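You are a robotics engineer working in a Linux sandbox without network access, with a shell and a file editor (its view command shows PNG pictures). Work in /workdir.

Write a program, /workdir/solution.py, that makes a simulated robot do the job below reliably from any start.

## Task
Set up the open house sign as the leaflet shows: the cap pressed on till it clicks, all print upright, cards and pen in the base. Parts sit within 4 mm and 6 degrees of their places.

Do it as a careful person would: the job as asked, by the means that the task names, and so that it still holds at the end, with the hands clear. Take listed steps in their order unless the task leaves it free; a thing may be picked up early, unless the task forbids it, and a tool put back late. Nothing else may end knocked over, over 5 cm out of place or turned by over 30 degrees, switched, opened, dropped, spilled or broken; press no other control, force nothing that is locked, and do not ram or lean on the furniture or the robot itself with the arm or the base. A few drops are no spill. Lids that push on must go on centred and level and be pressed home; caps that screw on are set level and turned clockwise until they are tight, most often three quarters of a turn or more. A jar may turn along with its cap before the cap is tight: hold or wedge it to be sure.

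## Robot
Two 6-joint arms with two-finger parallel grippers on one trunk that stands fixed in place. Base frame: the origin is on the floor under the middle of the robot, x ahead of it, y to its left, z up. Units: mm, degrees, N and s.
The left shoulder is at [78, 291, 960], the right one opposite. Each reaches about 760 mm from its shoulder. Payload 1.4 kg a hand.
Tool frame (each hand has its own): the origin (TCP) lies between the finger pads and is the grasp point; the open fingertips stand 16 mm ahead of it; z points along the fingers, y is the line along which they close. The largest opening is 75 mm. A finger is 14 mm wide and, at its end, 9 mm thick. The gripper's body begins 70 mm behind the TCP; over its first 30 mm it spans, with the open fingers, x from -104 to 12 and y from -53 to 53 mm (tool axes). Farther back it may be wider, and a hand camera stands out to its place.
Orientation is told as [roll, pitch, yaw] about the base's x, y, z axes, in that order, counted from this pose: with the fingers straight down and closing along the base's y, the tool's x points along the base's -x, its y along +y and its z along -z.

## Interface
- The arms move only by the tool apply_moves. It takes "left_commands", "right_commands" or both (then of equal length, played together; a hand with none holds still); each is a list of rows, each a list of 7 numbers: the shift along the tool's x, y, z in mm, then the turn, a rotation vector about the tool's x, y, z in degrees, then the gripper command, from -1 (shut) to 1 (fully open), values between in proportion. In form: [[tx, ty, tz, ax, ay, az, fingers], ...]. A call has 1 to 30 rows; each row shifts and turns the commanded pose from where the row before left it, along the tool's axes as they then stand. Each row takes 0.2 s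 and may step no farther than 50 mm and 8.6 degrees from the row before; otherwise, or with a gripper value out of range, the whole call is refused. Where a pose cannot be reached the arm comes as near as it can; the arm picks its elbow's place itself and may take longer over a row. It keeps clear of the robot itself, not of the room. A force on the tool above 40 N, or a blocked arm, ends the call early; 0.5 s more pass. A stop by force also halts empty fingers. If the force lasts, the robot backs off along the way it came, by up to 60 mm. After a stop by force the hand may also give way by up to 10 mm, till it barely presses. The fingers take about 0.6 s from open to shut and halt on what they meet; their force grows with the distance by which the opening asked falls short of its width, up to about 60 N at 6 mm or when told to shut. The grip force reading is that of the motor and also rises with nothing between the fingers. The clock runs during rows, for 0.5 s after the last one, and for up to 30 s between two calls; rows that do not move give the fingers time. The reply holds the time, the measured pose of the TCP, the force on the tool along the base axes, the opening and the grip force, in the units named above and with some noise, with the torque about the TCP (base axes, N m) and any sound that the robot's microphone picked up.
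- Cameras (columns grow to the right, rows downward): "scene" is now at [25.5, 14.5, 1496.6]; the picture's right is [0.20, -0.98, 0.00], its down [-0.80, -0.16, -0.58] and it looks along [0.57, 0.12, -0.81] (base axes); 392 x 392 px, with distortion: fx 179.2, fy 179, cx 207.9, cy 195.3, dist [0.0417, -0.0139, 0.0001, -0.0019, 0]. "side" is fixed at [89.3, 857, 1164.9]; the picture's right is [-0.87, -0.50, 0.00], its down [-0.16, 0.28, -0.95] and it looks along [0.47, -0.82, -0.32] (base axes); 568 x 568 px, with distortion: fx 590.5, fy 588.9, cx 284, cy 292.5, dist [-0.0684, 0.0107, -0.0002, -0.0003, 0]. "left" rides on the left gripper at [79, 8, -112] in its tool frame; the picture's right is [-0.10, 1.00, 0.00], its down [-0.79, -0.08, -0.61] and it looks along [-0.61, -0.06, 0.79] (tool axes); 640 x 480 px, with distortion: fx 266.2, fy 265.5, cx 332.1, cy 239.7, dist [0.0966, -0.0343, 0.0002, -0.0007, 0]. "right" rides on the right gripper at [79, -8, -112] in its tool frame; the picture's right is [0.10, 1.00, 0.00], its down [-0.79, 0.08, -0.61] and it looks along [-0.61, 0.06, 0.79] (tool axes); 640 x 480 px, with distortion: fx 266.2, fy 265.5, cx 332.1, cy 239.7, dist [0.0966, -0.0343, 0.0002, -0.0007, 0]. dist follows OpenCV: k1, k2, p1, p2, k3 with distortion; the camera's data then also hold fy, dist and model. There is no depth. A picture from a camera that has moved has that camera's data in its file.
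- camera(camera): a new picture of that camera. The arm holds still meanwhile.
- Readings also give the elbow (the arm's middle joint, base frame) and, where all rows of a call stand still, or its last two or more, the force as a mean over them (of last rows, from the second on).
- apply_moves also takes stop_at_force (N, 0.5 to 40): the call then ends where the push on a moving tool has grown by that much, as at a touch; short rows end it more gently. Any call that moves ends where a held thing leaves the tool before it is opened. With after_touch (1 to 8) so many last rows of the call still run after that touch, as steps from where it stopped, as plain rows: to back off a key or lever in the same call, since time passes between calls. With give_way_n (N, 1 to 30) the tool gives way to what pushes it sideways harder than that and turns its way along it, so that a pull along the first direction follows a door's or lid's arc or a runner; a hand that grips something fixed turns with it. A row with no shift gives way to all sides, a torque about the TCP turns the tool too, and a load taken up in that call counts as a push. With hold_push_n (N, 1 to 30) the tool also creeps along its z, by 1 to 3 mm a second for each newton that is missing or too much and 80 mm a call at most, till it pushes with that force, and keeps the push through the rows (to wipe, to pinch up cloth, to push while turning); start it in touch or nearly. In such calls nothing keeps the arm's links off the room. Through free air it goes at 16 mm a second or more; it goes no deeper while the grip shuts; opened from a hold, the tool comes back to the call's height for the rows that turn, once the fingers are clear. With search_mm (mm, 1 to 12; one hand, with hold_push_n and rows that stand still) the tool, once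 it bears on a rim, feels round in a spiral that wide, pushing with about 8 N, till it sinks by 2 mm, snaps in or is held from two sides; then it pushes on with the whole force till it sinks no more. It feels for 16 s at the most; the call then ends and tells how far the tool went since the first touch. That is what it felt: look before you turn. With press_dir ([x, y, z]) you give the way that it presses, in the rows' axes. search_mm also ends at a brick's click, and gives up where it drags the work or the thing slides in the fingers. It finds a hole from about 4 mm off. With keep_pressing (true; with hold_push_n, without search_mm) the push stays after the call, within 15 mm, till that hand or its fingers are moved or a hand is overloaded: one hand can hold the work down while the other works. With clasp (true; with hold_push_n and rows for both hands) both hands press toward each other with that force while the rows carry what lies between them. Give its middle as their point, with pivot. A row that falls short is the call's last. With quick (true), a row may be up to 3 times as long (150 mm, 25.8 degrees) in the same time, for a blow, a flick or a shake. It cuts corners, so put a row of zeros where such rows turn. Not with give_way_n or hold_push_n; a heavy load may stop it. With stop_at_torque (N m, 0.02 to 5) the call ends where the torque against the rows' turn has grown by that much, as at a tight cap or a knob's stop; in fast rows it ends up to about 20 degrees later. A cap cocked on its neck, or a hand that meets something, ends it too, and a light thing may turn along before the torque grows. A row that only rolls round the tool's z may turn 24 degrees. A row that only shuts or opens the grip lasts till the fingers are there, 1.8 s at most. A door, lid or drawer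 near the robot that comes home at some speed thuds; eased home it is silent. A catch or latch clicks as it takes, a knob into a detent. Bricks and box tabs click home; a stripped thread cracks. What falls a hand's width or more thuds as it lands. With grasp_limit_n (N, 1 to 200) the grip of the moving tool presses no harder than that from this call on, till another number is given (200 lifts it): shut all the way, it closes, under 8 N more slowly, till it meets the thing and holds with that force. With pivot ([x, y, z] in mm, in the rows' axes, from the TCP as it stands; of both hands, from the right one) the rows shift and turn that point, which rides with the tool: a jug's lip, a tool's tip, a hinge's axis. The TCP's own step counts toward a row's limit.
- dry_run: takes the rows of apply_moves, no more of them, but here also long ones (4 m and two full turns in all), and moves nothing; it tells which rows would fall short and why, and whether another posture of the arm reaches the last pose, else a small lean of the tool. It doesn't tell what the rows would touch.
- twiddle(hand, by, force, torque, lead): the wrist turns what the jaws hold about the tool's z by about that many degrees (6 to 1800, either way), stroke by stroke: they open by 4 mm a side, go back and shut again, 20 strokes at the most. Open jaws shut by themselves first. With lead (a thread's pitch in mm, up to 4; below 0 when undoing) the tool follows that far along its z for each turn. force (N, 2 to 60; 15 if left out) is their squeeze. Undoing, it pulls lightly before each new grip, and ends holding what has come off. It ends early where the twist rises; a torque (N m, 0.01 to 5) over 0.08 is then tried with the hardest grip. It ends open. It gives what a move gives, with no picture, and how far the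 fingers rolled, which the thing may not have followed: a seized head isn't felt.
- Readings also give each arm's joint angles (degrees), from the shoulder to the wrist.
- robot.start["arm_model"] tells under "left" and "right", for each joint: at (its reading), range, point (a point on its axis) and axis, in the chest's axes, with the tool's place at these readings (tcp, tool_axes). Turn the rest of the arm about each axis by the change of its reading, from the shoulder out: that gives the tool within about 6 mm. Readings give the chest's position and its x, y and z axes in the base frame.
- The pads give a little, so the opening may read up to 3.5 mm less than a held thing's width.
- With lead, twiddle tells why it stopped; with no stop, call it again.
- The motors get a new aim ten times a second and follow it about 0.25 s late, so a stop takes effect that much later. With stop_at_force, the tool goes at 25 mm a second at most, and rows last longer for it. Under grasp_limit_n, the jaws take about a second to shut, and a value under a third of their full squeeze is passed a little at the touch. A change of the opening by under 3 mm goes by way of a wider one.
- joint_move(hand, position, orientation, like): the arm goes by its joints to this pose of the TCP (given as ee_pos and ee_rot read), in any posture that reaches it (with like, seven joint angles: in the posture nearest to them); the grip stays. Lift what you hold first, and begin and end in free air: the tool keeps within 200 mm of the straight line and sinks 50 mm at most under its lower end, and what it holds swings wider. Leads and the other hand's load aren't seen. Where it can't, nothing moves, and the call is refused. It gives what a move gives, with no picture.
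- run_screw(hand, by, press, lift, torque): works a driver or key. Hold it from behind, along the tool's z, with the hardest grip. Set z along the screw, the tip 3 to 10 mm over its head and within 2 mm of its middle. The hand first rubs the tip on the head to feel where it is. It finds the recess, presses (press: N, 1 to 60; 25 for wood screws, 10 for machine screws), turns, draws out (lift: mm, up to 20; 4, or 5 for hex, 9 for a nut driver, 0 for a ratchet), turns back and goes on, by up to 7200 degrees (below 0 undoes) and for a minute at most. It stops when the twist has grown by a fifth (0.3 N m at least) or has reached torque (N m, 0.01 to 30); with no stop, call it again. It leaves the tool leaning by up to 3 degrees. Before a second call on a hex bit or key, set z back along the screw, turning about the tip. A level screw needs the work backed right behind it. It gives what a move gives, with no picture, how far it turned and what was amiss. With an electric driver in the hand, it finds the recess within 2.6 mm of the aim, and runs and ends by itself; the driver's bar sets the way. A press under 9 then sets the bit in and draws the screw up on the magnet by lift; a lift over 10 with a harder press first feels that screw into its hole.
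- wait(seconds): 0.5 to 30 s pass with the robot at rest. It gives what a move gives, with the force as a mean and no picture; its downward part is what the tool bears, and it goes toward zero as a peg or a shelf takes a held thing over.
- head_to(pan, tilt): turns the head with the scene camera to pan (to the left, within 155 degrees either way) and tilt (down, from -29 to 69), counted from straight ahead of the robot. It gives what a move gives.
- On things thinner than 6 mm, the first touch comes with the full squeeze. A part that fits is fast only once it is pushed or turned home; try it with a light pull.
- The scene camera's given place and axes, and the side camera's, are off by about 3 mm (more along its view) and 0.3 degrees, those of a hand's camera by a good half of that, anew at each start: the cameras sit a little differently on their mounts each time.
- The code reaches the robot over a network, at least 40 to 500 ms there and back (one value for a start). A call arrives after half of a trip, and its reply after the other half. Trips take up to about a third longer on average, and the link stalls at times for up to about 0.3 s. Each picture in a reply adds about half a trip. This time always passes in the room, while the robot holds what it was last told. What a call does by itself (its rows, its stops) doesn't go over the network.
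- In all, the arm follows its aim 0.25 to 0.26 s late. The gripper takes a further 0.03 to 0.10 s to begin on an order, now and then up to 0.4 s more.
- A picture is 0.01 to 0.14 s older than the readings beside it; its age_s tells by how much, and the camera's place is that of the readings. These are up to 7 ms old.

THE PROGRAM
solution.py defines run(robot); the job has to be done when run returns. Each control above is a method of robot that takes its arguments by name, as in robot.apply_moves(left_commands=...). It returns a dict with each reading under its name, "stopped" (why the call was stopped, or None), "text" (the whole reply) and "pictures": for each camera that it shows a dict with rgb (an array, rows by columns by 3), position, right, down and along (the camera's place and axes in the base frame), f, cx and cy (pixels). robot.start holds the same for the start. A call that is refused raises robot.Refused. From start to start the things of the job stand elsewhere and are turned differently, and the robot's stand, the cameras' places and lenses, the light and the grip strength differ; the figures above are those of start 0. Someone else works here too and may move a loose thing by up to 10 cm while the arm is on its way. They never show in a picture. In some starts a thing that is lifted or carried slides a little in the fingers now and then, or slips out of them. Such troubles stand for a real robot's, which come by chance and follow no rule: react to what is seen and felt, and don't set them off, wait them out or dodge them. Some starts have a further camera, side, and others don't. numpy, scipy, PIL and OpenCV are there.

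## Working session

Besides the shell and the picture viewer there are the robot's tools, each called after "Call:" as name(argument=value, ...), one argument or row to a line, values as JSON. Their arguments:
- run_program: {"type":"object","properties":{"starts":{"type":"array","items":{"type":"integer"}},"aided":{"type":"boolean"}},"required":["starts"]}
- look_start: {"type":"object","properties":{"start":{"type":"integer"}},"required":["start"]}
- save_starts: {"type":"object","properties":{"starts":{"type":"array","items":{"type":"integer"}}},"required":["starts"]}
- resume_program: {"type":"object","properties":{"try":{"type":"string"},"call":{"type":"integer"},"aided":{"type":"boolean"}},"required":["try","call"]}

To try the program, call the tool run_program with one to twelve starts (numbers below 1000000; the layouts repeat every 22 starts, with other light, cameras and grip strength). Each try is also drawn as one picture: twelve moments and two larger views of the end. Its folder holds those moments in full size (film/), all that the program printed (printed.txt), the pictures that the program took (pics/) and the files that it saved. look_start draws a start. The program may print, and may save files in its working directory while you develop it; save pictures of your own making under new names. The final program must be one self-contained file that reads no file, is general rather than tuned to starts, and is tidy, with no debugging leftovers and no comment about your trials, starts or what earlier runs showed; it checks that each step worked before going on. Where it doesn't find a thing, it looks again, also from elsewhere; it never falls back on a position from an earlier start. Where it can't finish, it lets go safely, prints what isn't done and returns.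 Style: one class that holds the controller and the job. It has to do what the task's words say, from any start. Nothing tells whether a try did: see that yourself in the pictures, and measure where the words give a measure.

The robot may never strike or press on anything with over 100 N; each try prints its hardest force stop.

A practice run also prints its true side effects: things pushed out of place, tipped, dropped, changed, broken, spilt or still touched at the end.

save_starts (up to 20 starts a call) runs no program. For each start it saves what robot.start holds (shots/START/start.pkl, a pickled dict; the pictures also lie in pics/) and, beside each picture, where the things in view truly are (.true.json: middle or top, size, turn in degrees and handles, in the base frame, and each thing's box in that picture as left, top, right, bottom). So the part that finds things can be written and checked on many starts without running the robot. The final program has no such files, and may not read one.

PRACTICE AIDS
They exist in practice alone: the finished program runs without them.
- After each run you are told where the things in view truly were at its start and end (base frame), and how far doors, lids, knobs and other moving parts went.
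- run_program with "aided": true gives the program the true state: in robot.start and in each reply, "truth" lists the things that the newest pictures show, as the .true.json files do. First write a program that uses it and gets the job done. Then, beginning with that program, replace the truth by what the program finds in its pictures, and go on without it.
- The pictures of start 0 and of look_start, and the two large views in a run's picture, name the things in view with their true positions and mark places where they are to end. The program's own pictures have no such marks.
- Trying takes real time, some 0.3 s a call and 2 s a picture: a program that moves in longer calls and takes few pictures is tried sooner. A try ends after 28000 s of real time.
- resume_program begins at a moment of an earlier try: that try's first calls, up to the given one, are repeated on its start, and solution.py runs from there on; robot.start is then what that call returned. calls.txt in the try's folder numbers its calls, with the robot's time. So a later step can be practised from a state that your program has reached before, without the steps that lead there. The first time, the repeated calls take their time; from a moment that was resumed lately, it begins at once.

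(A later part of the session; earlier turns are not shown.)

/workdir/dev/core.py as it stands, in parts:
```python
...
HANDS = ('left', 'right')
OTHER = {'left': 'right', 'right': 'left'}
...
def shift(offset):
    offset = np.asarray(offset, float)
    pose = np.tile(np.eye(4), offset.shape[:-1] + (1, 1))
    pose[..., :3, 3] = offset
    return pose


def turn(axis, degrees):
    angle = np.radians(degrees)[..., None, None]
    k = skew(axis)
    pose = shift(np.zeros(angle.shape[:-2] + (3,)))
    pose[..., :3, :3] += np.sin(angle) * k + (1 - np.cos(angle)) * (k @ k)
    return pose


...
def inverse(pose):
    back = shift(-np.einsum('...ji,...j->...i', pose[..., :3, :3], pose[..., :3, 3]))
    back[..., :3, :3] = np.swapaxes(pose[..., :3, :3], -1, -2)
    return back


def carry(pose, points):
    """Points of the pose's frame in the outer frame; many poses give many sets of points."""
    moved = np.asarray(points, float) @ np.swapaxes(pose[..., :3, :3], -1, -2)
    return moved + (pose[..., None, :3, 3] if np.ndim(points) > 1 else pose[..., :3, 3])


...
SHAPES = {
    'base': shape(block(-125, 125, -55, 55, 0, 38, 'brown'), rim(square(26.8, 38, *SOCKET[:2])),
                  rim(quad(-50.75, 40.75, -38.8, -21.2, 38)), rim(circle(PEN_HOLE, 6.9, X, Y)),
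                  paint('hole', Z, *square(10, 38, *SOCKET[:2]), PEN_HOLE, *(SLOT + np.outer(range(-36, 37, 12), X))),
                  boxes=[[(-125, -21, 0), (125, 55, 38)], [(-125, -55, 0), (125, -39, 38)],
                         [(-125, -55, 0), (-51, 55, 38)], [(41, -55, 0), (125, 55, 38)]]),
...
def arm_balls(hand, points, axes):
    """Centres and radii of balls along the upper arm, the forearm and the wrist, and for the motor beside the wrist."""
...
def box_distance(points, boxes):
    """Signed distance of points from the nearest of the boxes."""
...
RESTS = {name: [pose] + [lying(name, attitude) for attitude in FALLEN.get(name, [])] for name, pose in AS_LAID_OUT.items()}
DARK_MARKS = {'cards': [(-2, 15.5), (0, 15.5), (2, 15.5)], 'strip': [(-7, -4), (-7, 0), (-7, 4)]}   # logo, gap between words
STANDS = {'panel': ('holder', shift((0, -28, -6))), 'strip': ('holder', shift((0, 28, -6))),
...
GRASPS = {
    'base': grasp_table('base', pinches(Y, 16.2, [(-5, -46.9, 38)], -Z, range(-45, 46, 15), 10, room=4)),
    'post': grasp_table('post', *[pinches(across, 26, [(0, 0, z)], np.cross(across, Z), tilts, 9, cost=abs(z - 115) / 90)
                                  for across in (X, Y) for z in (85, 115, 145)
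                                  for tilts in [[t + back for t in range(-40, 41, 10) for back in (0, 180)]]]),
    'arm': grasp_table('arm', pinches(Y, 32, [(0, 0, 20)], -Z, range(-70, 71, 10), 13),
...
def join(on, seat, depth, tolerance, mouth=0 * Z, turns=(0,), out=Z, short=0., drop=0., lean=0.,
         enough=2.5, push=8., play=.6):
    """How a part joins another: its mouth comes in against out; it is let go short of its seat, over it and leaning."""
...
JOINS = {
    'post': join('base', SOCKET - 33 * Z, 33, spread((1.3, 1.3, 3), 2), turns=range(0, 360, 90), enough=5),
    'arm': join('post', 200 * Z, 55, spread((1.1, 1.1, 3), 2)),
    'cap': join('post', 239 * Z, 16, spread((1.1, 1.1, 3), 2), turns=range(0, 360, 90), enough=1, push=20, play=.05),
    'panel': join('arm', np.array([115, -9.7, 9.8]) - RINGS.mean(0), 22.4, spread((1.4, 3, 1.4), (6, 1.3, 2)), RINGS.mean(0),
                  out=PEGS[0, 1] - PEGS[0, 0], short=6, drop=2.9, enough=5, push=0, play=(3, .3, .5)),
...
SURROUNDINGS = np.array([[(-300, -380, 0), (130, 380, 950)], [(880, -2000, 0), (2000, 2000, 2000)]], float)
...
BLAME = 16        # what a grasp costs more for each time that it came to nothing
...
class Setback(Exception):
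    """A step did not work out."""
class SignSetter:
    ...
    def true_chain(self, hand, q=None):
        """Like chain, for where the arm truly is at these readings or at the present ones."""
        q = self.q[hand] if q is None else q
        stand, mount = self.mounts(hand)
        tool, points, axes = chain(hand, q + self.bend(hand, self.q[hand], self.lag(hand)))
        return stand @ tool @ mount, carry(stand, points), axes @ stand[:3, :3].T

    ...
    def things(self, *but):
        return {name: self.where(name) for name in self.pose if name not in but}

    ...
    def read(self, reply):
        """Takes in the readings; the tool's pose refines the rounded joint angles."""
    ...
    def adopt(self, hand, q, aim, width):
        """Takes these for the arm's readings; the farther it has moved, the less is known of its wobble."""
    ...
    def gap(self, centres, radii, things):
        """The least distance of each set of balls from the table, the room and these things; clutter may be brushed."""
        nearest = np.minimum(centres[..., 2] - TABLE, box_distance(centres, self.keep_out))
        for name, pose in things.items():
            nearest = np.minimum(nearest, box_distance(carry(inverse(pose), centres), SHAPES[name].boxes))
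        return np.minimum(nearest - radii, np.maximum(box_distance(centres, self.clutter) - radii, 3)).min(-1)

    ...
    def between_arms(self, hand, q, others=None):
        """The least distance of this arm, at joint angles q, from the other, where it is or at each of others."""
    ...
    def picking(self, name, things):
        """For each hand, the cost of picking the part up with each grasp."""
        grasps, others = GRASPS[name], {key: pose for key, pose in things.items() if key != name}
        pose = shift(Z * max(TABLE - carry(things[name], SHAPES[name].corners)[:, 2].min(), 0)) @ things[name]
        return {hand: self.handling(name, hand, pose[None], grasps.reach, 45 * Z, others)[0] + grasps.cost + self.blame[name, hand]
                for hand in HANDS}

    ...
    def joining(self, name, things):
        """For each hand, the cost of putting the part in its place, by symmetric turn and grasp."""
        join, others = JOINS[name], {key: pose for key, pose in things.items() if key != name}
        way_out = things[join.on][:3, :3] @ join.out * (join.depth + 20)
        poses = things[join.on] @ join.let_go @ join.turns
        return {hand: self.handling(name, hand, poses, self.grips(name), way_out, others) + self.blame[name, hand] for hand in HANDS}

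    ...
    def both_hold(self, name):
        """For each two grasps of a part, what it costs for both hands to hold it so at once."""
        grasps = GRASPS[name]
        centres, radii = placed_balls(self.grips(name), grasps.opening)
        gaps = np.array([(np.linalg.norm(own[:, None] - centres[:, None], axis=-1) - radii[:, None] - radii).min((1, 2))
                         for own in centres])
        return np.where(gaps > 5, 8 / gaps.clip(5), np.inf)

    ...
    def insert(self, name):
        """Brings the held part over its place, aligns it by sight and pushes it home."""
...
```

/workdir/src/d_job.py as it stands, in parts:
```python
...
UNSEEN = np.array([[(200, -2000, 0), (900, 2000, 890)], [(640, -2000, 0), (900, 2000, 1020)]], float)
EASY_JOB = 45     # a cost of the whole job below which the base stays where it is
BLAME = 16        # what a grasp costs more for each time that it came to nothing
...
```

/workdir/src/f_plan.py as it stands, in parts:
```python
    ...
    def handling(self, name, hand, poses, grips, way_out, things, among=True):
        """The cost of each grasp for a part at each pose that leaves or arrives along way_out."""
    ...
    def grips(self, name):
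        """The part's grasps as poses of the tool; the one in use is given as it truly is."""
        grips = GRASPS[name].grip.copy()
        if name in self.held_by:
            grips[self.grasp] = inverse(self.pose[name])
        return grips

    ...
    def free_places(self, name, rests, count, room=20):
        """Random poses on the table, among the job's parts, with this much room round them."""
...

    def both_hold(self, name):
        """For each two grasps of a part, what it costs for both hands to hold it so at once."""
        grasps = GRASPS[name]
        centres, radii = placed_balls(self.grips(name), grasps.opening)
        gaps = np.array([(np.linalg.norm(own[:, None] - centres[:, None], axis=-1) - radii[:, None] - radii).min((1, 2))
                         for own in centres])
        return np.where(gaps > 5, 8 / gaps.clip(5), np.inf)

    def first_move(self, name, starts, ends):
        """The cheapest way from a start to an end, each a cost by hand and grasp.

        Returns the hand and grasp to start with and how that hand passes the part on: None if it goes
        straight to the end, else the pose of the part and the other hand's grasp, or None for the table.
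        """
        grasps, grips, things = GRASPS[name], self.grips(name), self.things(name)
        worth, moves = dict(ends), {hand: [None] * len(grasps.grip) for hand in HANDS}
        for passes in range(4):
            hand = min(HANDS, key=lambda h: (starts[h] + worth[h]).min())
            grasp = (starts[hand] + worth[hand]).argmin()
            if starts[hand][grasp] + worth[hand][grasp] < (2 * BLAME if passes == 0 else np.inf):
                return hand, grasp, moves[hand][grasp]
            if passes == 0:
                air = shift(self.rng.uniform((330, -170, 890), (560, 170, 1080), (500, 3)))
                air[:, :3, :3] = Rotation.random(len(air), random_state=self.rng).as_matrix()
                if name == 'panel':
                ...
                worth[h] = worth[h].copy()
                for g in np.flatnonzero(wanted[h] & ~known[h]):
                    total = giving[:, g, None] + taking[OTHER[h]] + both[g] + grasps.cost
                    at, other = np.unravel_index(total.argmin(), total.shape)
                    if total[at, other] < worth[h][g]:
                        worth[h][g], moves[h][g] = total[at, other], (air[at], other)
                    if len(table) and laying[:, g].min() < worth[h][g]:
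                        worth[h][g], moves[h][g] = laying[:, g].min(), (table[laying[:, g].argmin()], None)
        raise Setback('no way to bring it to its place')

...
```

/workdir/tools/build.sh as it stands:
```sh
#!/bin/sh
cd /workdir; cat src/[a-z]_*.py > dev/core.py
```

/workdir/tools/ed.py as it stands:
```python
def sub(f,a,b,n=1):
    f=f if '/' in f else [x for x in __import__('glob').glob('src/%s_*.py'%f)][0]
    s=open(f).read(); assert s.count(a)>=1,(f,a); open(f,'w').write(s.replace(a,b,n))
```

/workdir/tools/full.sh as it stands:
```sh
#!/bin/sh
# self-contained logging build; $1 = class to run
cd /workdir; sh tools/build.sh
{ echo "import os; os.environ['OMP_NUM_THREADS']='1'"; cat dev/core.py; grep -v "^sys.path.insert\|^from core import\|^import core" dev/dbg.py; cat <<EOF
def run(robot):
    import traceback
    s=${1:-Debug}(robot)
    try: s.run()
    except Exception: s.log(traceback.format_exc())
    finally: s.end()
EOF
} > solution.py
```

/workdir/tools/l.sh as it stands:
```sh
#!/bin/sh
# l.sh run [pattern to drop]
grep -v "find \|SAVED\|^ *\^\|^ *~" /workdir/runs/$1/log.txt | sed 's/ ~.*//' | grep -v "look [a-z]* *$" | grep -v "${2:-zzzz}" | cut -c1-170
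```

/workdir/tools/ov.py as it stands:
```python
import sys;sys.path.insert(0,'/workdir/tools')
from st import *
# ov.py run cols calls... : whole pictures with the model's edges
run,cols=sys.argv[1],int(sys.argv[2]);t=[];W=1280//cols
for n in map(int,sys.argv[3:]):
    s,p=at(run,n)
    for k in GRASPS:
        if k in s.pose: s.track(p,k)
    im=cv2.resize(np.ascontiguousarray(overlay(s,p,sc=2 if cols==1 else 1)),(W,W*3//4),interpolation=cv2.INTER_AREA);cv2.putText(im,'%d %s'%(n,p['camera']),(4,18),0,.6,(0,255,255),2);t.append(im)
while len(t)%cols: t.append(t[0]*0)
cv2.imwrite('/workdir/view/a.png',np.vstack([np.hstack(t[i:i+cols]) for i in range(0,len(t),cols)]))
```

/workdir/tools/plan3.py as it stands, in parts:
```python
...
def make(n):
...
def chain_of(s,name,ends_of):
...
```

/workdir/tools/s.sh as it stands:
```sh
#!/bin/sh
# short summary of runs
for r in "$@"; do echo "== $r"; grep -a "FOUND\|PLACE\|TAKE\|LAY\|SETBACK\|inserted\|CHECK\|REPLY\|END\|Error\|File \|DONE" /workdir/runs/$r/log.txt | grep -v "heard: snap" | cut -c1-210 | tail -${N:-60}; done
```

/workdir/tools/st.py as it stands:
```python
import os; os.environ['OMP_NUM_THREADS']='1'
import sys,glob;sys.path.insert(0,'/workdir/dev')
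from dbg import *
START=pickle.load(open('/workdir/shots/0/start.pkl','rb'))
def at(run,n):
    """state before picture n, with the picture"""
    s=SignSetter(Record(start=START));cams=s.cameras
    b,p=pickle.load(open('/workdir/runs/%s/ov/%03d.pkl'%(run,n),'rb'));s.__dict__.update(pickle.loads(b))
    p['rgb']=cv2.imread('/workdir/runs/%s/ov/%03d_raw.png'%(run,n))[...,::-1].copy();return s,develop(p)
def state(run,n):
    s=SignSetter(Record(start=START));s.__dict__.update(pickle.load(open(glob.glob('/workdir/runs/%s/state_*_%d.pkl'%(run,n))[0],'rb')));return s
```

```bash
cd /workdir; sleep 170; tail -n 3 /tmp/p1; tail -n 4 /tmp/p2; cat > /tmp/a.py <<'E'
import sys;sys.path.insert(0,'/workdir/tools')
from plan3 import *
s=make(17);s.pose['base']=shift((401,28,740.))@turn(Z,-81.)
for name,j in JOINS.items():
    if name=='cards': break
    s.pose[name]=s.pose[j.on]@j.seat
print({h:[(i,round(x,1)) for i,x in enumerate(c.min(0)) if np.isfinite(x)] for h,c in s.joining('cards',s.things('cards')).items()})
print({h:[(i,round(x,1)) for i,x in enumerate(c) if np.isfinite(x)] for h,c in s.picking('cards',s.things()).items()})
G=GRASPS['cards'];B=s.both_hold('cards')
for i,g in enumerate(G.grip): print(i,g[:3,3].round(),g[:3,2].round(1),g[:3,0].round(1),np.flatnonzero(np.isfinite(B[i,:20])).tolist()) if i<20 or i%6==0 else 0
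E
python /tmp/a.py
```

```text
7 [414. 217.] 54 inf -l2> [412. 228.] -46 51  (41s) pos l9 arm l8 cap l19 pan r19 str l27 car r7Hl64 pen r25 (1s)
8 [463. 206.] -152 67 -l5> [542. 218.] -83 inf  -l2> [502. 221.] -32 42  (55s) pos l74 arm l6 cap l32 pan r7 str l24 car r7Hl60 pen r23 (2s)
9 [506.  53.] 111 inf (3s) pos FAIL arm FAIL cap l49 pan FAIL str FAIL car FAIL pen FAIL (67s)
17 [568.  58.] -83 inf -l1> [401.  28.] -81 47  (54s) pos l9 arm l6 cap l21 pan r15 str r136 car FAIL pen r5 (6s)
18 [556.  99.] 141 inf -l8> [567.  87.] -120 inf  -l2> [500. 120.] -21 64  (42s) pos l21Hr158 arm l8 cap l6 pan r19 str r193Hl16 car r5Hl60 pen r25 (13s)
19 [514. 136.] -11 61 (47s) pos l21Hr158 arm l8 cap l6 pan r7 str l27 car r5Hl60 pen r13Hl96 (9s)
20 [460. 196.] -174 72 -l7> [358.  64.] -158 62  (64s) pos l13 arm l22 cap l45 pan l5 str r128 car FAIL pen r7Hl75 (9s)
{'left': [(44, np.float64(10.2)), (48, np.float64(13.5)), (60, np.float64(8.5)), (64, np.float64(6.7)), (66, np.float64(11.0))], 'right': []}
{'left': [(0, np.float64(4.5)), (10, np.float64(6.0))], 'right': [(4, np.float64(2.8)), (6, np.float64(2.8)), (8, np.float64(4.0)), (9, np.float64(3.4)), (12, np.float64(3.0)), (14, np.float64(2.5)), (16, np.float64(3.0)), (17, np.float64(2.7)), (19, np.float64(3.3))]}
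0 [-34. -10.  26.] [0.5 0.9 0. ] [-0.9  0.5  0. ] []
1 [-34. -10.  26.] [0.5 0.9 0. ] [ 0.9 -0.5  0. ] []
2 [-31. -11.  26.] [0.3 1.  0. ] [-1.   0.3  0. ] []
3 [-31. -11.  26.] [0.3 1.  0. ] [ 1.  -0.3  0. ] []
4 [-28. -12.  26.] [0. 1. 0.] [-1.  0.  0.] []
5 [-28. -12.  26.] [0. 1. 0.] [ 1. -0.  0.] []
6 [-25. -11.  26.] [-0.3  1.   0. ] [-1.  -0.3  0. ] []
7 [-25. -11.  26.] [-0.3  1.   0. ] [1.  0.3 0. ] []
8 [-22. -10.  26.] [-0.5  0.9  0. ] [-0.9 -0.5  0. ] []
9 [-22. -10.  26.] [-0.5  0.9  0. ] [0.9 0.5 0. ] []
10 [ 22. -10.  26.] [0.5 0.9 0. ] [-0.9  0.5  0. ] []
11 [ 22. -10.  26.] [0.5 0.9 0. ] [ 0.9 -0.5  0. ] []
12 [ 25. -11.  26.] [0.3 1.  0. ] [-1.   0.3  0. ] []
13 [ 25. -11.  26.] [0.3 1.  0. ] [ 1.  -0.3  0. ] []
14 [ 28. -12.  26.] [0. 1. 0.] [-1.  0.  0.] []
15 [ 28. -12.  26.] [0. 1. 0.] [ 1. -0.  0.] []
16 [ 31. -11.  26.] [-0.3  1.   0. ] [-1.  -0.3  0. ] []
17 [ 31. -11.  26.] [-0.3  1.   0. ] [1.  0.3 0. ] []
18 [ 34. -10.  26.] [-0.5  0.9  0. ] [-0.9 -0.5  0. ] []
19 [ 34. -10.  26.] [-0.5  0.9  0. ] [0.9 0.5 0. ] []
24 [-28.   0.  45.] [ 0.5  0.  -0.9] [-0.9  0.  -0.5] [10, 12, 14, 16, 17, 18, 19]
30 [-23.   0.  46.] [-0.3  0.  -1. ] [-1.   0.   0.3] [1]
36 [-19.   0.  42.] [-0.9  0.  -0.5] [-0.5  0.   0.9] [0, 1, 2, 3, 5, 7]
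42 [-3.  0. 45.] [ 0.5  0.  -0.9] [-0.9  0.  -0.5] [16, 18]
48 [ 2.  0. 46.] [-0.3  0.  -1. ] [-1.   0.   0.3] [0, 1, 2, 3, 5, 7, 9]
54 [ 6.  0. 42.] [-0.9  0.  -0.5] [-0.5  0.   0.9] [0, 1, 2, 3, 5, 7, 11, 13]
60 [22.  0. 45.] [ 0.5  0.  -0.9] [-0.9  0.  -0.5] [0, 3, 5, 7]
66 [27.  0. 46.] [-0.3  0.  -1. ] [-1.   0.   0.3] [0, 1, 2, 3, 4, 5, 7, 9]
72 [31.  0. 42.] [-0.9  0.  -0.5] [-0.5  0.   0.9] [0, 1, 2, 3, 4, 5, 7, 10, 11, 13, 15, 17, 19]
```

```bash
cd /workdir; pkill -f plan3; cat > /tmp/e.py <<'E'
import sys,re;sys.path.insert(0,'tools')
from ed import sub
s=open('src/f_plan.py').read()
a=s.index('        for passes in range(4):');b=s.index("        raise Setback('no way to bring")
new='''        for passes in range(8):     # first with one change of grasp, then with more
            hand = min(HANDS, key=lambda h: (starts[h] + worth[h]).min())
            grasp = (starts[hand] + worth[hand]).argmin()
            if starts[hand][grasp] + worth[hand][grasp] < (2 * BLAME if passes < 4 else np.inf):
                return hand, grasp, moves[hand][grasp]
            air, both = self.meeting_places(name), self.both_hold(name)
            table = self.free_places(name, RESTS[name][:1], 150 * (name in SET_DOWN))
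            taking = {h: self.handling(name, h, air, grips, 0 * Z, things, np.isfinite(worth[h])) + worth[h] for h in HANDS}
            lifting = np.hstack([self.handling(name, h, table, grips, 45 * Z, things, np.isfinite(worth[h])) + worth[h]
                                 for h in HANDS]).min(1)
            for h in HANDS:
                wanted = np.isfinite(starts[h]) | (passes >= 4) & np.isinf(worth[h])
                giving = self.handling(name, h, air, grips, 0 * Z, things, wanted)
                laying = self.handling(name, h, table, grips, 45 * Z, things, wanted) + lifting[:, None]
                for g in np.flatnonzero(wanted):
                    total = giving[:, g, None] + taking[OTHER[h]] + both[g] + grasps.cost
                    at, other = np.unravel_index(total.argmin(), total.shape)
                    if total[at, other] < worth[h][g]:
                        worth[h][g], moves[h][g] = total[at, other], (air[at], other)
                    if laying[:, g].min(initial=np.inf) < worth[h][g]:
                        worth[h][g], moves[h][g] = laying[:, g].min(), (table[laying[:, g].argmin()], None)
'''
s=s[:a]+new+s[b:]
s=s.replace("worth, moves = dict(ends), {hand:","worth, moves = {hand: ends[hand].copy() for hand in HANDS}, {hand:")
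s=s.replace('''    def both_hold(self, name):''','''    def meeting_places(self, name):
        """Random poses in free air at which a part might change hands; the panel stays upright."""
        poses = shift(self.rng.uniform((330, -170, 890), (560, 170, 1080), (500, 3)))
        poses[:, :3, :3] = Rotation.random(len(poses), random_state=self.rng).as_matrix()
        if name == 'panel':
            poses[:, :3, :3] = turn(Z, self.rng.uniform(0, 360, len(poses)))[:, :3, :3]
        poses = poses @ shift(-SHAPES[name].centre)
        return poses[self.gap(carry(poses, SHAPES[name].points), 0, self.things(name)) > 40]

    def both_hold(self, name):''')
open('src/f_plan.py','w').write(s)
sub('d',"DARK_MARKS =","SET_DOWN = ('post', 'arm', 'cap')     # these may be set down for a new grasp\nDARK_MARKS =")
E
python /tmp/e.py; sh tools/build.sh; cat > /tmp/a.py <<'E'
import sys;sys.path.insert(0,'/workdir/tools')
from plan3 import *
for n,B in ((17,shift((401,28,740.))@turn(Z,-81.)),(20,shift((358,64,740.))@turn(Z,-158.))):
  s=make(n);s.pose['base']=B
  for name,j in JOINS.items():
    if name=='cards': break
    s.pose[name]=s.pose[j.on]@j.seat
  J={h:c.min(0) for h,c in s.joining('cards',s.things('cards')).items()};P=s.picking('cards',s.things())
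  print({h:[(i,int(x)) for i,x in enumerate(c) if np.isfinite(x)] for h,c in J.items()})
  print({h:[(i,int(x)) for i,x in enumerate(c) if np.isfinite(x)] for h,c in P.items()})
  for k in range(3):
    t=time.time();print(chain_of(s,'cards',lambda:J),time.time()-t)
s=make(20);s.keep_out=SURROUNDINGS
for n in list(s.pose): 
    if n!='cards': s.pose.pop(n)
air=np.vstack([s.meeting_places('cards') for k in range(8)]);G=s.grips('cards');both=np.isfinite(s.both_hold('cards'))
R=np.isfinite(s.handling('cards','right',air,G,0*Z,{},np.arange(len(G))<20));L=np.isfinite(s.handling('cards','left',air,G,0*Z,{},np.arange(len(G))>=20))
N=(R.T.astype(int)@L)*both;print(len(air),R[:,:20].mean())
for k in range(20,len(G)): print(k,G[k,:3,3].round(),G[k,:3,2].round(1),G[k,:3,0].round(1),' '.join('%2d'%x if b else ' .' for x,b in zip(N[:20,k],both[:20,k])))
E
python /tmp/a.py
```

```text
{'left': [(44, 10), (48, 13), (60, 8), (64, 6), (66, 10)], 'right': []}
{'left': [(0, 4), (10, 5)], 'right': [(4, 2), (6, 2), (8, 4), (9, 3), (12, 3), (14, 2), (16, 2), (17, 2), (19, 3)]}
r9Hl64 0.8767273426055908
r4Hl66 1.845276117324829
r4Hl66 0.8326900005340576
{'left': [(27, 9)], 'right': [(33, 10), (49, 13), (53, 9), (67, 13)]}
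{'left': [], 'right': [(6, 9), (7, 4), (8, 3), (9, 3), (14, 3), (15, 3), (16, 2), (17, 2), (19, 2)]}
r16Hl27 2.1644036769866943
r14Hl27 4.725867509841919
r19Hl27 1.8439569473266602
4000 0.113375
20 [-31.   0.  42.] [ 0.9  0.  -0.5] [-0.5  0.  -0.9]  .  .  .  .  .  .  .  .  .  . 137  . 115  . 93 76 81 65 66 40
21 [-31.   0.  42.] [ 0.9  0.  -0.5] [0.5 0.  0.9] 43  . 24  .  5  .  1  .  1  0  .  . 13  .  3  1  2  0  1  0
22 [-30.   0.  44.] [ 0.7  0.  -0.7] [-0.7  0.  -0.7]  .  .  .  .  .  .  .  .  .  . 147  . 126  . 110  . 94 50 79 33
23 [-30.   0.  44.] [ 0.7  0.  -0.7] [0.7 0.  0.7]  .  .  .  . 10  .  6  .  6  .  .  . 17  .  9  5  6  3  5  4
24 [-28.   0.  45.] [ 0.5  0.  -0.9] [-0.9  0.  -0.5]  .  .  .  .  .  .  .  .  .  . 139  . 119  . 104  . 94 26 84 19
25 [-28.   0.  45.] [ 0.5  0.  -0.9] [0.9 0.  0.5]  .  .  .  .  .  . 10  .  9  . 40  . 16  . 10  4 10  4 10  5
26 [-27.   0.  46.] [ 0.3  0.  -1. ] [-1.   0.  -0.3]  .  .  .  .  .  .  .  .  .  .  .  . 113  . 100  . 85  . 79  6
27 [-27.   0.  46.] [ 0.3  0.  -1. ] [1.  0.  0.3]  .  .  .  .  .  .  .  .  .  . 41  . 17  . 12  2 12  3 14  5
28 [-25.   0.  46.] [ 0.  0. -1.] [-1.  0.  0.]  .  .  .  .  .  .  .  .  .  .  .  .  .  .  .  .  .  .  .  .
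29 [-25.   0.  46.] [ 0.  0. -1.] [1. 0. 0.]  .  .  .  .  .  .  .  .  .  . 36  . 14  . 11  . 11  2 14  4
30 [-23.   0.  46.] [-0.3  0.  -1. ] [-1.   0.   0.3]  .  8  .  .  .  .  .  .  .  .  .  .  .  .  .  .  .  .  .  .
31 [-23.   0.  46.] [-0.3  0.  -1. ] [ 1.   0.  -0.3]  .  .  .  .  .  .  .  .  .  . 32  . 16  . 11  . 16  3 19  5
32 [-22.   0.  45.] [-0.5  0.  -0.9] [-0.9  0.   0.5]  .  8  . 11  . 13  .  .  .  .  .  .  .  .  .  .  .  .  .  .
33 [-22.   0.  45.] [-0.5  0.  -0.9] [ 0.9  0.  -0.5]  .  .  .  .  .  .  .  .  .  .  .  . 13  . 11  . 19  .  .  8
34 [-20.   0.  44.] [-0.7  0.  -0.7] [-0.7  0.   0.7] 82 11  . 17  . 20  . 28  .  .  .  .  .  .  .  .  .  .  .  .
35 [-20.   0.  44.] [-0.7  0.  -0.7] [ 0.7  0.  -0.7]  .  .  .  .  .  .  .  .  .  .  .  .  .  .  .  .  .  .  .  .
36 [-19.   0.  42.] [-0.9  0.  -0.5] [-0.5  0.   0.9] 74 21 95 30  . 35  . 44  .  .  .  .  .  .  .  .  .  .  .  .
37 [-19.   0.  42.] [-0.9  0.  -0.5] [ 0.5  0.  -0.9]  .  6  .  .  .  .  .  .  .  .  .  .  .  .  .  .  .  .  .  .
38 [-6.  0. 42.] [ 0.9  0.  -0.5] [-0.5  0.  -0.9]  .  .  .  .  .  .  .  .  .  . 145  . 124  . 102  . 86  . 69 43
39 [-6.  0. 42.] [ 0.9  0.  -0.5] [0.5 0.  0.9]  .  .  .  .  .  .  2  .  2  .  .  . 15  .  5  .  3  0  1  0
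40 [-5.  0. 44.] [ 0.7  0.  -0.7] [-0.7  0.  -0.7]  .  .  .  .  .  .  .  .  .  .  .  . 130  . 114  . 99  . 82 34
41 [-5.  0. 44.] [ 0.7  0.  -0.7] [0.7 0.  0.7]  .  .  .  .  .  .  .  .  .  .  .  . 16  .  8  .  6  3  5  4
42 [-3.  0. 45.] [ 0.5  0.  -0.9] [-0.9  0.  -0.5]  .  .  .  .  .  .  .  .  .  .  .  .  .  .  .  . 100  . 86  .
43 [-3.  0. 45.] [ 0.5  0.  -0.9] [0.9 0.  0.5]  .  .  .  .  .  .  .  .  .  . 40  . 17  . 10  . 10  4 10  5
44 [-2.  0. 46.] [ 0.3  0.  -1. ] [-1.   0.  -0.3]  . 19  . 14  . 17  .  .  .  .  .  .  .  .  .  .  .  .  .  .
45 [-2.  0. 46.] [ 0.3  0.  -1. ] [1.  0.  0.3]  .  .  .  .  .  .  .  .  .  . 39  . 16  . 11  . 10  3 13  5
46 [ 0.  0. 46.] [ 0.  0. -1.] [-1.  0.  0.] 110  9  .  7  . 10  . 10  .  .  .  .  .  .  .  .  .  .  .  .
47 [ 0.  0. 46.] [ 0.  0. -1.] [1. 0. 0.]  .  .  .  .  .  .  .  .  .  .  .  . 14  . 10  . 10  . 13  3
48 [ 2.  0. 46.] [-0.3  0.  -1. ] [-1.   0.   0.3] 102  8 110  7  .  7  .  5  .  5  .  .  .  .  .  .  .  .  .  .
49 [ 2.  0. 46.] [-0.3  0.  -1. ] [ 1.   0.  -0.3]  .  .  .  .  .  .  .  .  .  .  .  .  .  . 10  . 14  . 16  .
50 [ 3.  0. 45.] [-0.5  0.  -0.9] [-0.9  0.   0.5] 89  9 102 12  . 14  . 16  . 17  .  .  .  .  .  .  .  .  .  .
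51 [ 3.  0. 45.] [-0.5  0.  -0.9] [ 0.9  0.  -0.5]  .  6  .  6  .  .  .  .  .  .  .  .  .  .  .  .  .  .  .  .
52 [ 5.  0. 44.] [-0.7  0.  -0.7] [-0.7  0.   0.7] 76  9 91 17  . 19  . 26  .  .  .  .  .  .  .  .  .  .  .  .
53 [ 5.  0. 44.] [-0.7  0.  -0.7] [ 0.7  0.  -0.7] 19  8  .  8  .  8  . 11  .  .  .  .  .  .  .  .  .  .  .  .
54 [ 6.  0. 42.] [-0.9  0.  -0.5] [-0.5  0.   0.9] 67 19 85 29  . 34  . 42  .  .  . 13  . 18  .  .  .  .  .  .
55 [ 6.  0. 42.] [-0.9  0.  -0.5] [ 0.5  0.  -0.9] 10  5  .  7  .  8  . 15  . 17  .  .  .  .  .  .  .  .  .  .
56 [19.  0. 42.] [ 0.9  0.  -0.5] [-0.5  0.  -0.9]  .  .  .  .  .  .  .  .  .  .  .  .  .  .  .  .  .  . 80  .
57 [19.  0. 42.] [ 0.9  0.  -0.5] [0.5 0.  0.9]  .  .  .  .  .  .  .  .  .  .  .  . 18  .  9  .  5  3  3  3
58 [20.  0. 44.] [ 0.7  0.  -0.7] [-0.7  0.  -0.7]  .  .  .  .  .  .  .  .  .  .  .  .  .  .  .  .  .  .  .  .
59 [20.  0. 44.] [ 0.7  0.  -0.7] [0.7 0.  0.7]  .  .  .  .  .  .  .  .  .  .  .  . 17  .  8  .  6  .  6  4
60 [22.  0. 45.] [ 0.5  0.  -0.9] [-0.9  0.  -0.5] 138  .  . 33  . 34  . 29  .  .  .  .  .  .  .  .  .  .  .  .
61 [22.  0. 45.] [ 0.5  0.  -0.9] [0.9 0.  0.5]  .  .  .  .  .  .  .  .  .  .  .  .  .  .  7  .  6  .  7  .
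62 [23.  0. 46.] [ 0.3  0.  -1. ] [-1.   0.  -0.3] 125 18 122 13  . 18  . 12  .  9  .  .  .  .  .  .  .  .  .  .
63 [23.  0. 46.] [ 0.3  0.  -1. ] [1.  0.  0.3]  .  .  .  .  .  .  .  .  .  .  .  .  .  .  .  .  .  . 11  .
64 [25.  0. 46.] [ 0.  0. -1.] [-1.  0.  0.] 108  8 116  6  .  9  .  9  .  8  .  .  .  .  .  .  .  .  .  .
65 [25.  0. 46.] [ 0.  0. -1.] [1. 0. 0.]  .  .  .  .  .  .  .  .  .  .  .  .  .  .  .  .  .  .  .  .
66 [27.  0. 46.] [-0.3  0.  -1. ] [-1.   0.   0.3] 97  8 105  8 106  8  .  7  .  7  .  .  .  .  .  .  .  .  .  .
67 [27.  0. 46.] [-0.3  0.  -1. ] [ 1.   0.  -0.3] 30  6  .  6  .  6  .  4  .  .  .  .  .  .  .  .  .  .  .  .
68 [28.  0. 45.] [-0.5  0.  -0.9] [-0.9  0.   0.5] 83  8 96 12 108 14  . 15  . 13  .  4  .  5  .  .  .  .  .  .
69 [28.  0. 45.] [-0.5  0.  -0.9] [ 0.9  0.  -0.5] 24  7 16  7  .  7  .  6  .  6  .  .  .  .  .  .  .  .  .  .
70 [30.  0. 44.] [-0.7  0.  -0.7] [-0.7  0.   0.7] 68  9 82 17 96 19  . 26  .  .  .  4  .  8  . 11  .  .  .  .
71 [30.  0. 44.] [-0.7  0.  -0.7] [ 0.7  0.  -0.7] 16  6 11  8  .  8  .  8  .  6  .  .  .  .  .  .  .  .  .  .
72 [31.  0. 42.] [-0.9  0.  -0.5] [-0.5  0.   0.9] 62 19 77 28 87 33  . 41  .  . 66 13  . 17  . 24  . 35  . 38
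73 [31.  0. 42.] [-0.9  0.  -0.5] [ 0.5  0.  -0.9] 10  5  7  7  5  8  . 12  . 13  .  .  .  .  .  .  .  .  .  .
```

```bash
cd /workdir; sed -i 's/^EASY_JOB = 45 /EASY_JOB = 54 /' src/d_job.py; sh tools/full.sh; python -c "import ast;ast.parse(open('solution.py').read())"
```

```text
(no output)
```

Call:
run_program(
  starts=[144,150],
  aided=true,
)

```text
start 144: the program ran to its end; ended at 1254 s after 475 calls; force stops 0; side effects: none; picture: runs/028_start144/film.png
truly, at the start (base frame, mm): sign base middle [537.0, 47.0, 759.0], turned -89.0 degrees; sign post middle [516.0, 229.0, 753.0], turned -87.0 degrees; sign arm middle [579.0, 341.0, 763.0], turned -8.0 degrees; sign panel middle [648.0, -232.0, 815.0], turned -111.0 degrees; open house strip middle [596.0, -212.0, 767.0], turned -111.0 degrees; business card pack middle [404.0, -168.0, 748.0], turned -113.0 degrees; pen middle [458.0, -288.0, 756.0], turned -110.0 degrees; post cap middle [366.0, 373.0, 758.0], turned -111.0 degrees; pen rest middle [458.0, -288.0, 747.0], turned -110.0 degrees
truly, at the end (base frame, mm): sign base middle [475.0, 33.0, 759.0], turned -33.0 degrees; sign post middle [413.0, 100.0, 873.0], turned -123.0 degrees; sign arm middle [480.0, 49.0, 966.0], turned -33.0 degrees; sign panel middle [504.0, 30.0, 893.0], turned -33.0 degrees; open house strip middle [512.0, 36.0, 987.0], turned -33.0 degrees; business card pack middle [454.0, 11.0, 789.0], turned -33.0 degrees; pen middle [542.0, -46.0, 812.0], turned -21.0 degrees; post cap middle [414.0, 98.0, 1002.0], turned 147.0 degrees; silk gladiolus middle [524.0, 525.0, 776.0], turned -90.0 degrees; silk gladiolus middle [524.0, 600.0, 776.0], turned -90.0 degrees; stem rest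 middle [516.0, 600.0, 759.0], turned -90.0 degrees; silk gladiolus middle [524.0, 675.0, 776.0], turned -90.0 degrees; pen rest middle [458.0, -287.0, 747.0], turned -110.0 degrees
Setback with the cards: no free way.
The sign is set up.

start 150: the program ran to its end; ended at 1196 s after 474 calls; force stops 0; side effects: none; picture: runs/028_start150/film.png
truly, at the start (base frame, mm): sign base middle [556.0, 99.0, 759.0], turned 141.0 degrees; sign post middle [571.0, 276.0, 753.0], turned -84.0 degrees; sign arm middle [491.0, 367.0, 763.0], turned 6.0 degrees; sign panel middle [696.0, -213.0, 815.0], turned -108.0 degrees; open house strip middle [643.0, -196.0, 767.0], turned -108.0 degrees; business card pack middle [483.0, -90.0, 748.0], turned -65.0 degrees; pen middle [484.0, -266.0, 756.0], turned -116.0 degrees; post cap middle [475.0, 474.0, 758.0], turned 134.0 degrees; pen rest middle [484.0, -266.0, 747.0], turned -116.0 degrees
truly, at the end (base frame, mm): sign base middle [493.0, 126.0, 759.0], turned -8.0 degrees; sign post middle [409.0, 160.0, 873.0], turned -98.0 degrees; sign arm middle [492.0, 143.0, 966.0], turned -8.0 degrees; sign panel middle [521.0, 136.0, 893.0], turned -8.0 degrees; open house strip middle [526.0, 145.0, 987.0], turned -8.0 degrees; business card pack middle [484.0, 98.0, 789.0], turned -8.0 degrees; pen middle [588.0, 84.0, 812.0], turned -36.0 degrees; post cap middle [411.0, 160.0, 1002.0], turned 82.0 degrees; silk gladiolus middle [574.0, 575.0, 776.0], turned -90.0 degrees; stem rest middle [566.0, 650.0, 759.0], turned -90.0 degrees; silk gladiolus middle [574.0, 650.0, 776.0], turned -90.0 degrees; pen rest middle [484.0, -266.0, 747.0], turned -116.0 degrees
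truly, parts that move: chandelier switch turns from -24 (shut) to 24 (open) degrees: 24 at the start, 24 to 24 on the way, 24 at the end
The sign is set up.
```

```bash
cd /workdir; N=70 sh tools/s.sh 028_start144 028_start150 | cut -c1-170
```

```text
== 028_start144
[29] FOUND bas[-0.  4.  0.] pos[-1.  5.  0.] arm[-1.  5. -0.] cap[-2.  5.  0.] pan[1. 4. 1.] str[-0.  4. -0.] car[ 1.  3. -0.] pen[1. 4. 0.] [[[524.0, 508.0, 740.0], [668
[29] PLACE [536.6  50.8] -89 inf -> [474.8  37.5] -33 58
[29] TAKE base left 1
[38] LAY base [474.8  37.5 740. ] -33
[47] DONE base
[47] TAKE post left 21
[59] TAKE post right 158
[104] inserted post TRUE [-0.2 -0.7 -0.5] yaw -90 tilt 0 [-0.2  0.1  0.5 -0.1  0.2  0.3]
[104] DONE post real 509 sim 314
[104] TAKE arm left 8
[158] inserted arm TRUE [ 3.   0.1 -2. ] yaw 0 tilt 2 [-0.   0.4  0.1  0.2  0.5  0.3]
[158] DONE arm real 716 sim 448
[158] TAKE cap left 6
[209] inserted cap TRUE [2.9 0.1 0. ] yaw 180 tilt 1 [-0.6  0.7  0.5  1.1 -0.   1.5]
[209] DONE cap real 939 sim 611
[209] TAKE panel right 17
[253] inserted panel TRUE [ 1.   1.  -3.8] yaw 0 tilt 2 [ 0.2  0.5  0.4 -0.  -0.1  0.4]
[253] DONE panel real 1084 sim 707
[253] TAKE strip right 204
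[269] TAKE strip left 16
[314] inserted strip TRUE [ 4.4  0.7 -3. ] yaw 0 tilt 2 [ 1.3 -0.7  1.  -0.2 -0.7 -0.1]
[314] DONE strip real 1282 sim 841
[314] TAKE cards right 5
[334] TAKE cards left 60
[350] SETBACK cards no free way ['work', 'bring', 'bring', 'insert', 'insert', 'carry_to', 'travel']
[412] inserted cards TRUE [-0.6  0.1  0. ] yaw 0 tilt 0 [-0.6 -0.3  0.6  0.1 -0.1  0.2]
[412] DONE cards real 1626 sim 1075
[412] TAKE pen right 25
[452] inserted pen TRUE [-0.8  0.2  0. ] yaw 12 tilt 0 [-0.7  0.4 -0.2  0.1  0.3  0. ]
[452] DONE pen real 1737 sim 1168
[456] CHECK post TRUE [1.5 0.4 0.5] yaw -90 tilt 1 [-0.4 -0.1 -1.9  0.3  1.1  0.3]
[458] CHECK arm TRUE [ 3.   0.1 -2. ] yaw 0 tilt 2 [-0.5  0.7  2.7 -0.3  0.  -0.4]
[460] CHECK cap TRUE [ 3.4 -0.7  0. ] yaw 180 tilt 1 [-0.2  0.1  2.7 -0.8 -1.  -1.1]
[462] CHECK panel TRUE [ 1.   1.  -3.8] yaw 0 tilt 2 [-0.5 -2.   0.1 -1.1  0.3  0.2]
[465] CHECK strip TRUE [ 4.4  0.7 -3. ] yaw 0 tilt 2 [ 0.8 -0.4 -0.2 -0.4  0.4 -0.1]
[468] CHECK cards TRUE [-0.6  0.1  0. ] yaw 0 tilt 0 [-0.8  0.3  0.3 -0.4  0.2  0.4]
[471] CHECK pen TRUE [-0.8  0.2  0. ] yaw 12 tilt 0 [-0.9  0.9 -0.1  0.9 -0.1  0.2]
[475] END real 1815 cpu 416 sim 1254
== 028_start150
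[25] FOUND bas[-2. -2.  0.] pos[-1. -1. -0.] arm[-0. -1. -0.] cap[-1. -0.  0.] pan[-1. -3.  1.] str[-2. -2. -0.] car[-3. -2.  0.] pen[-2. -2.  0.] [[[572.0, 556.0, 740.0]
[25] PLACE [554.5  97.2] 141 inf -> [566.   89.2] -121 inf -> [492.2 127. ] -7 59
[25] TAKE base left 8
[34] LAY base [566.   89.2 740. ] -121
[43] TAKE base left 2
[63] LAY base [492.2 127.  740. ] -7
[72] DONE base
[72] TAKE post left 59
[87] TAKE post right 158
[127] inserted post TRUE [ 0.6  0.3 -0.5] yaw -90 tilt 0 [ 0.6 -0.6 -0.1  0.1  0.3  0. ]
[127] DONE post real 547 sim 348
[127] TAKE arm left 8
[182] inserted arm TRUE [ 3.4  0.6 -2. ] yaw 0 tilt 2 [ 0.1  0.1  0.1 -0.2  0.4 -0.3]
[182] DONE arm real 753 sim 477
[182] TAKE cap left 32
[228] inserted cap TRUE [3.6 0.6 0. ] yaw 90 tilt 1 [ 0.9  1.2  1.3 -0.2 -0.1  1.2]
[228] DONE cap real 918 sim 595
[228] TAKE panel right 7
[279] inserted panel TRUE [ 0.6  0.9 -3.8] yaw 0 tilt 2 [-0.1 -1.   0.3 -0.9  0.1 -0.3]
[279] DONE panel real 1066 sim 698
[279] TAKE strip right 193
[302] TAKE strip left 24
[342] inserted strip TRUE [ 4.4  0.8 -3. ] yaw 0 tilt 2 [ 0.7 -0.4 -0.8 -0.8 -0.4  1.2]
[342] DONE strip real 1294 sim 854
[342] TAKE cards right 14
[358] TAKE cards left 40
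[393] REPLY apply_moves None ['the left forearm leant on something, up to 5 N'] None
[399] inserted cards TRUE [-1.5  1.   0. ] yaw 0 tilt 0 [-1.   0.5  0.8  0.   0.3  0. ]
[399] DONE cards real 1473 sim 964
[399] TAKE pen right 25
[452] inserted pen TRUE [-0.1  1.6  0. ] yaw -28 tilt 0 [ 0.2  0.8  0.6 -0.1 -0.2 -0.1]
[452] DONE pen real 1642 sim 1094
[454] CHECK post TRUE [ 2.1 -0.   0.5] yaw -90 tilt 1 [-1.2  0.1  2.  -1.1  1.2  0.2]
[456] CHECK arm TRUE [ 4.1  0.7 -2. ] yaw 0 tilt 2 [-0.4 -0.1  0.7  0.5  0.9  0.3]
[458] CHECK cap TRUE [4.1 0.3 0. ] yaw 90 tilt 1 [ 0.2  0.3  0.6  0.1 -0.1 -0. ]
[461] CHECK panel TRUE [ 1.3  1.5 -3.8] yaw 0 tilt 2 [ 0.6 -3.8 -1.7 -1.6 -0.2 -0.2]
[464] CHECK strip TRUE [ 5.   1.4 -3. ] yaw 0 tilt 2 [ 0.8  0.7 -0.5 -0.2  0.2  0.2]
[467] CHECK cards TRUE [-0.  1.  0.] yaw 0 tilt 0 [-0.9  0.7  0.6 -0.1  0.1  0.2]
[470] CHECK pen TRUE [-0.1  1.6  0. ] yaw -28 tilt 0 [-0.1  0.5  0.6  0.1 -0.1 -0.3]
[474] END real 1726 cpu 388 sim 1196
```

View /workdir/runs/028_start144/film.png

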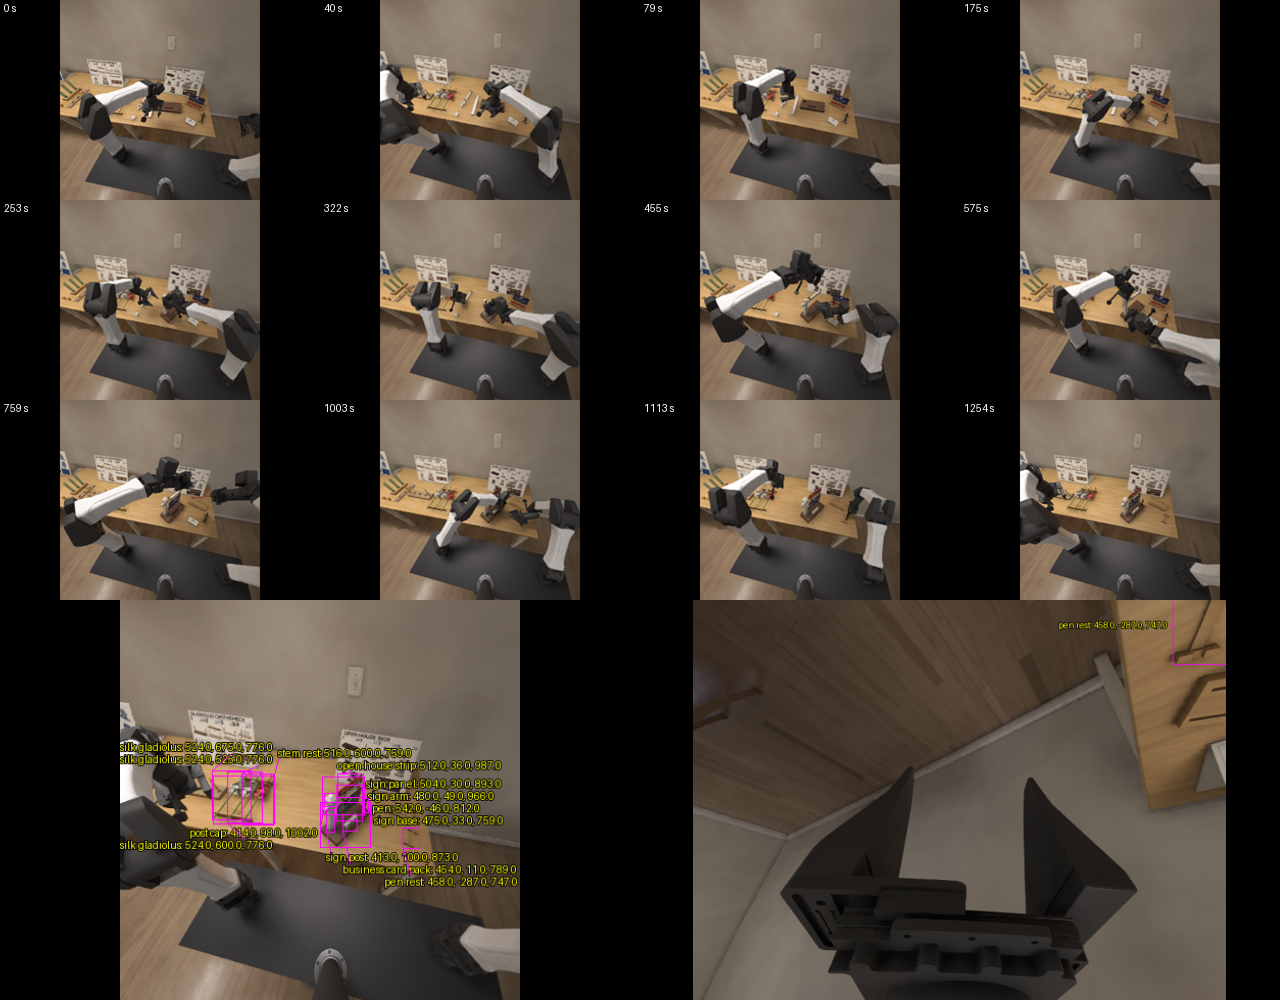

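```bash
cd /workdir; sh tools/l.sh 028_start150 | sed -n '/INSERT cards/,/inserted cards/p' | cut -c1-140 | tail -24; cat > /tmp/a.py <<'E'
import sys;sys.path.insert(0,'/workdir/tools')
from st import *
for n in (383,384,385,386,387,388,394,395,396):
    if not os.path.exists('runs/028_start150/ov/%03d.pkl'%n): continue
    s,p=at('028_start150',n);h='left'
    for r in p['readings']: s.adopt(*r)
    tool,pts,ax=s.true_chain(h);c,r=arm_balls(h,pts,ax)
    print(n,s.q[h],'table',c[:,2]-740-r,'arms',s.between_arms(h,s.q[h]));print('   ',{k:(box_distance(carry(inverse(M),c),SHAPES[k].boxes)-r).min().round() for k,M in s.things('cards').items()})
print(c)
E
python /tmp/a.py; python tools/ov.py 028_start150 2 395 396 398 399
```

```text
[381] watch right from [  90.3 -196.2  213. ] doubt 0.97
[382] look right base 0.89[-3.3 -2.2  0.5] cards 0.82[-3.4 -2.   0.9]
[382]    offset 11.5 [-1.7 -0.2  0. ] [0.8 0.2 0. ] doubt 0.43
[384] look left base 0.88[-3.3 -2.   0.5] cards 0.73[-2.  -1.4  0.5]
[384]    offset 10.8 [ 1.4 -3.3  0. ] [-1.3 -0.5 -0.1] doubt 0.54
[385] look right base 0.81[-3.2 -2.   0.4] cards 0.82[-2.8 -2.3  0.9]
[385]    offset 11.3 [ 0.4 -3.3  0. ] [-1.2 -0.4 -0.2] doubt 0.30
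[388] settle left 3 miss [-0.8 -0.4  0.   0.1  0.3 -0.1]
[389] look left base 0.81[-3.2 -2.   0.4] cards 0.71[-2.8 -2.1  0.5]
[389]    offset 9.0 [1.  0.4 0. ] [-0.4 -0.5  0.1] doubt 0.30
[390] look right base 0.80[-3.1 -2.   0.4] cards 0.81[-2.9 -2.   0.5]
[390]    offset 9.0 [0.9 0.5 0. ] [-0.4 -0.5  0.2] doubt 0.25
[391] push cards F -1 along 6.7 [0.1 0.4 0. ] [-0.5 -0.2  0.2] lag [-0.7  1.7  0.1 -0.9 -1.3  1.1]
[392] push cards F 0 along 4.6 [ 1.  -0.5  0. ] [-0.6 -0.3  0.1] lag [-0.7  2.1  0.2 -1.9 -1.2  1.2]
[393] REPLY apply_moves None ['the left forearm leant on something, up to 5 N'] None
[393] push cards F 2 along -4.1 [-0.6  0.9  0. ] [0.1 0.2 0.2] lag [-0.7 -1.2  0.9 -0.4 -2.  -0.7]
[394] look left base 0.83[-3.4 -1.9  0.4] cards 0.80[-2.1 -2.6 -0.1]
[394]    offset -4.6 [0.9 0.9 0. ] [ 0.1 -0.4  0.1] doubt 0.90
[395] look right base 0.86[-2.7 -2.1  0.4] cards 0.90[-2.5 -2.6  0. ]
[395]    offset -4.4 [-0.2  0.9  0. ] [ 0.  -0.3 -0. ] doubt 0.35
[396] grip left 32.0 -> 32.2 0.1
[398] look left cards 0.95[-2.6 -2.8  1.2]
[399] look right cards 0.96[-2.3 -2.8  1.2]
[399] inserted cards TRUE [-1.5  1.   0. ] yaw 0 tilt 0 [-1.   0.5  0.8  0.   0.3  0. ]
384 [ 34.2  28.4 114.   -5.3 113.5  15.4] table [308.1 395.6 360.9 326.3 286.6 241.9 191.9 233.9 237.4] arms 85.8139545990556
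    {'base': np.float64(154.0), 'panel': np.float64(52.0), 'holder': np.float64(325.0), 'leaflet': np.float64(402.0), 'post': np.float64(26.0), 'arm': np.float64(24.0), 'strip': np.float64(53.0), 'pen': np.float64(338.0), 'pen rest': np.float64(338.0), 'cap': np.float64(7.0)}
385 [ 34.2  28.4 114.   -5.3 113.5  15.4] table [308.1 395.5 360.9 326.2 286.5 241.9 191.8 233.9 237.4] arms 85.41347830561864
    {'base': np.float64(153.0), 'panel': np.float64(52.0), 'holder': np.float64(325.0), 'leaflet': np.float64(402.0), 'post': np.float64(26.0), 'arm': np.float64(24.0), 'strip': np.float64(54.0), 'pen': np.float64(338.0), 'pen rest': np.float64(338.0), 'cap': np.float64(7.0)}
394 [ 34.4  30.9 114.3  -6.8 114.6  15.1] table [304.8 390.  353.1 316.2 274.3 227.4 176.6 217.7 221.7] arms 78.94196712825529
    {'base': np.float64(138.0), 'panel': np.float64(48.0), 'holder': np.float64(313.0), 'leaflet': np.float64(393.0), 'post': np.float64(23.0), 'arm': np.float64(21.0), 'strip': np.float64(55.0), 'pen': np.float64(327.0), 'pen rest': np.float64(326.0), 'cap': np.float64(7.0)}
395 [ 34.4  30.9 114.3  -6.8 114.6  15.1] table [304.8 390.  353.1 316.2 274.3 227.5 176.6 217.7 221.8] arms 78.93069944460797
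    {'base': np.float64(138.0), 'panel': np.float64(49.0), 'holder': np.float64(313.0), 'leaflet': np.float64(393.0), 'post': np.float64(25.0), 'arm': np.float64(22.0), 'strip': np.float64(56.0), 'pen': np.float64(327.0), 'pen rest': np.float64(326.0), 'cap': np.float64(8.0)}
[[ 150.3  239.9 1094.8]
 [ 194.8  207.7 1185. ]
 [ 233.7  181.1 1143.1]
 [ 272.6  154.5 1101.2]
 [ 311.6  127.9 1059.3]
 [ 350.5  101.3 1017.5]
 [ 388.7   75.4  959.6]
 [ 430.7   45.5 1000.7]
 [ 406.7   62.2 1005.8]]Traceback (most recent call last):
  File "/workdir/tools/ov.py", line 6, in <module>
    s,p=at(run,n)
        ~~^^^^^^^
  File "/workdir/tools/st.py", line 8, in at
    b,p=pickle.load(open('/workdir/runs/%s/ov/%03d.pkl'%(run,n),'rb'));s.__dict__.update(pickle.loads(b))
                    ~~~~^^^^^^^^^^^^^^^^^^^^^^^^^^^^^^^^^^^^^^^^^^^^^
FileNotFoundError: [Errno 2] No such file or directory: '/workdir/runs/028_start150/ov/396.pkl'
```

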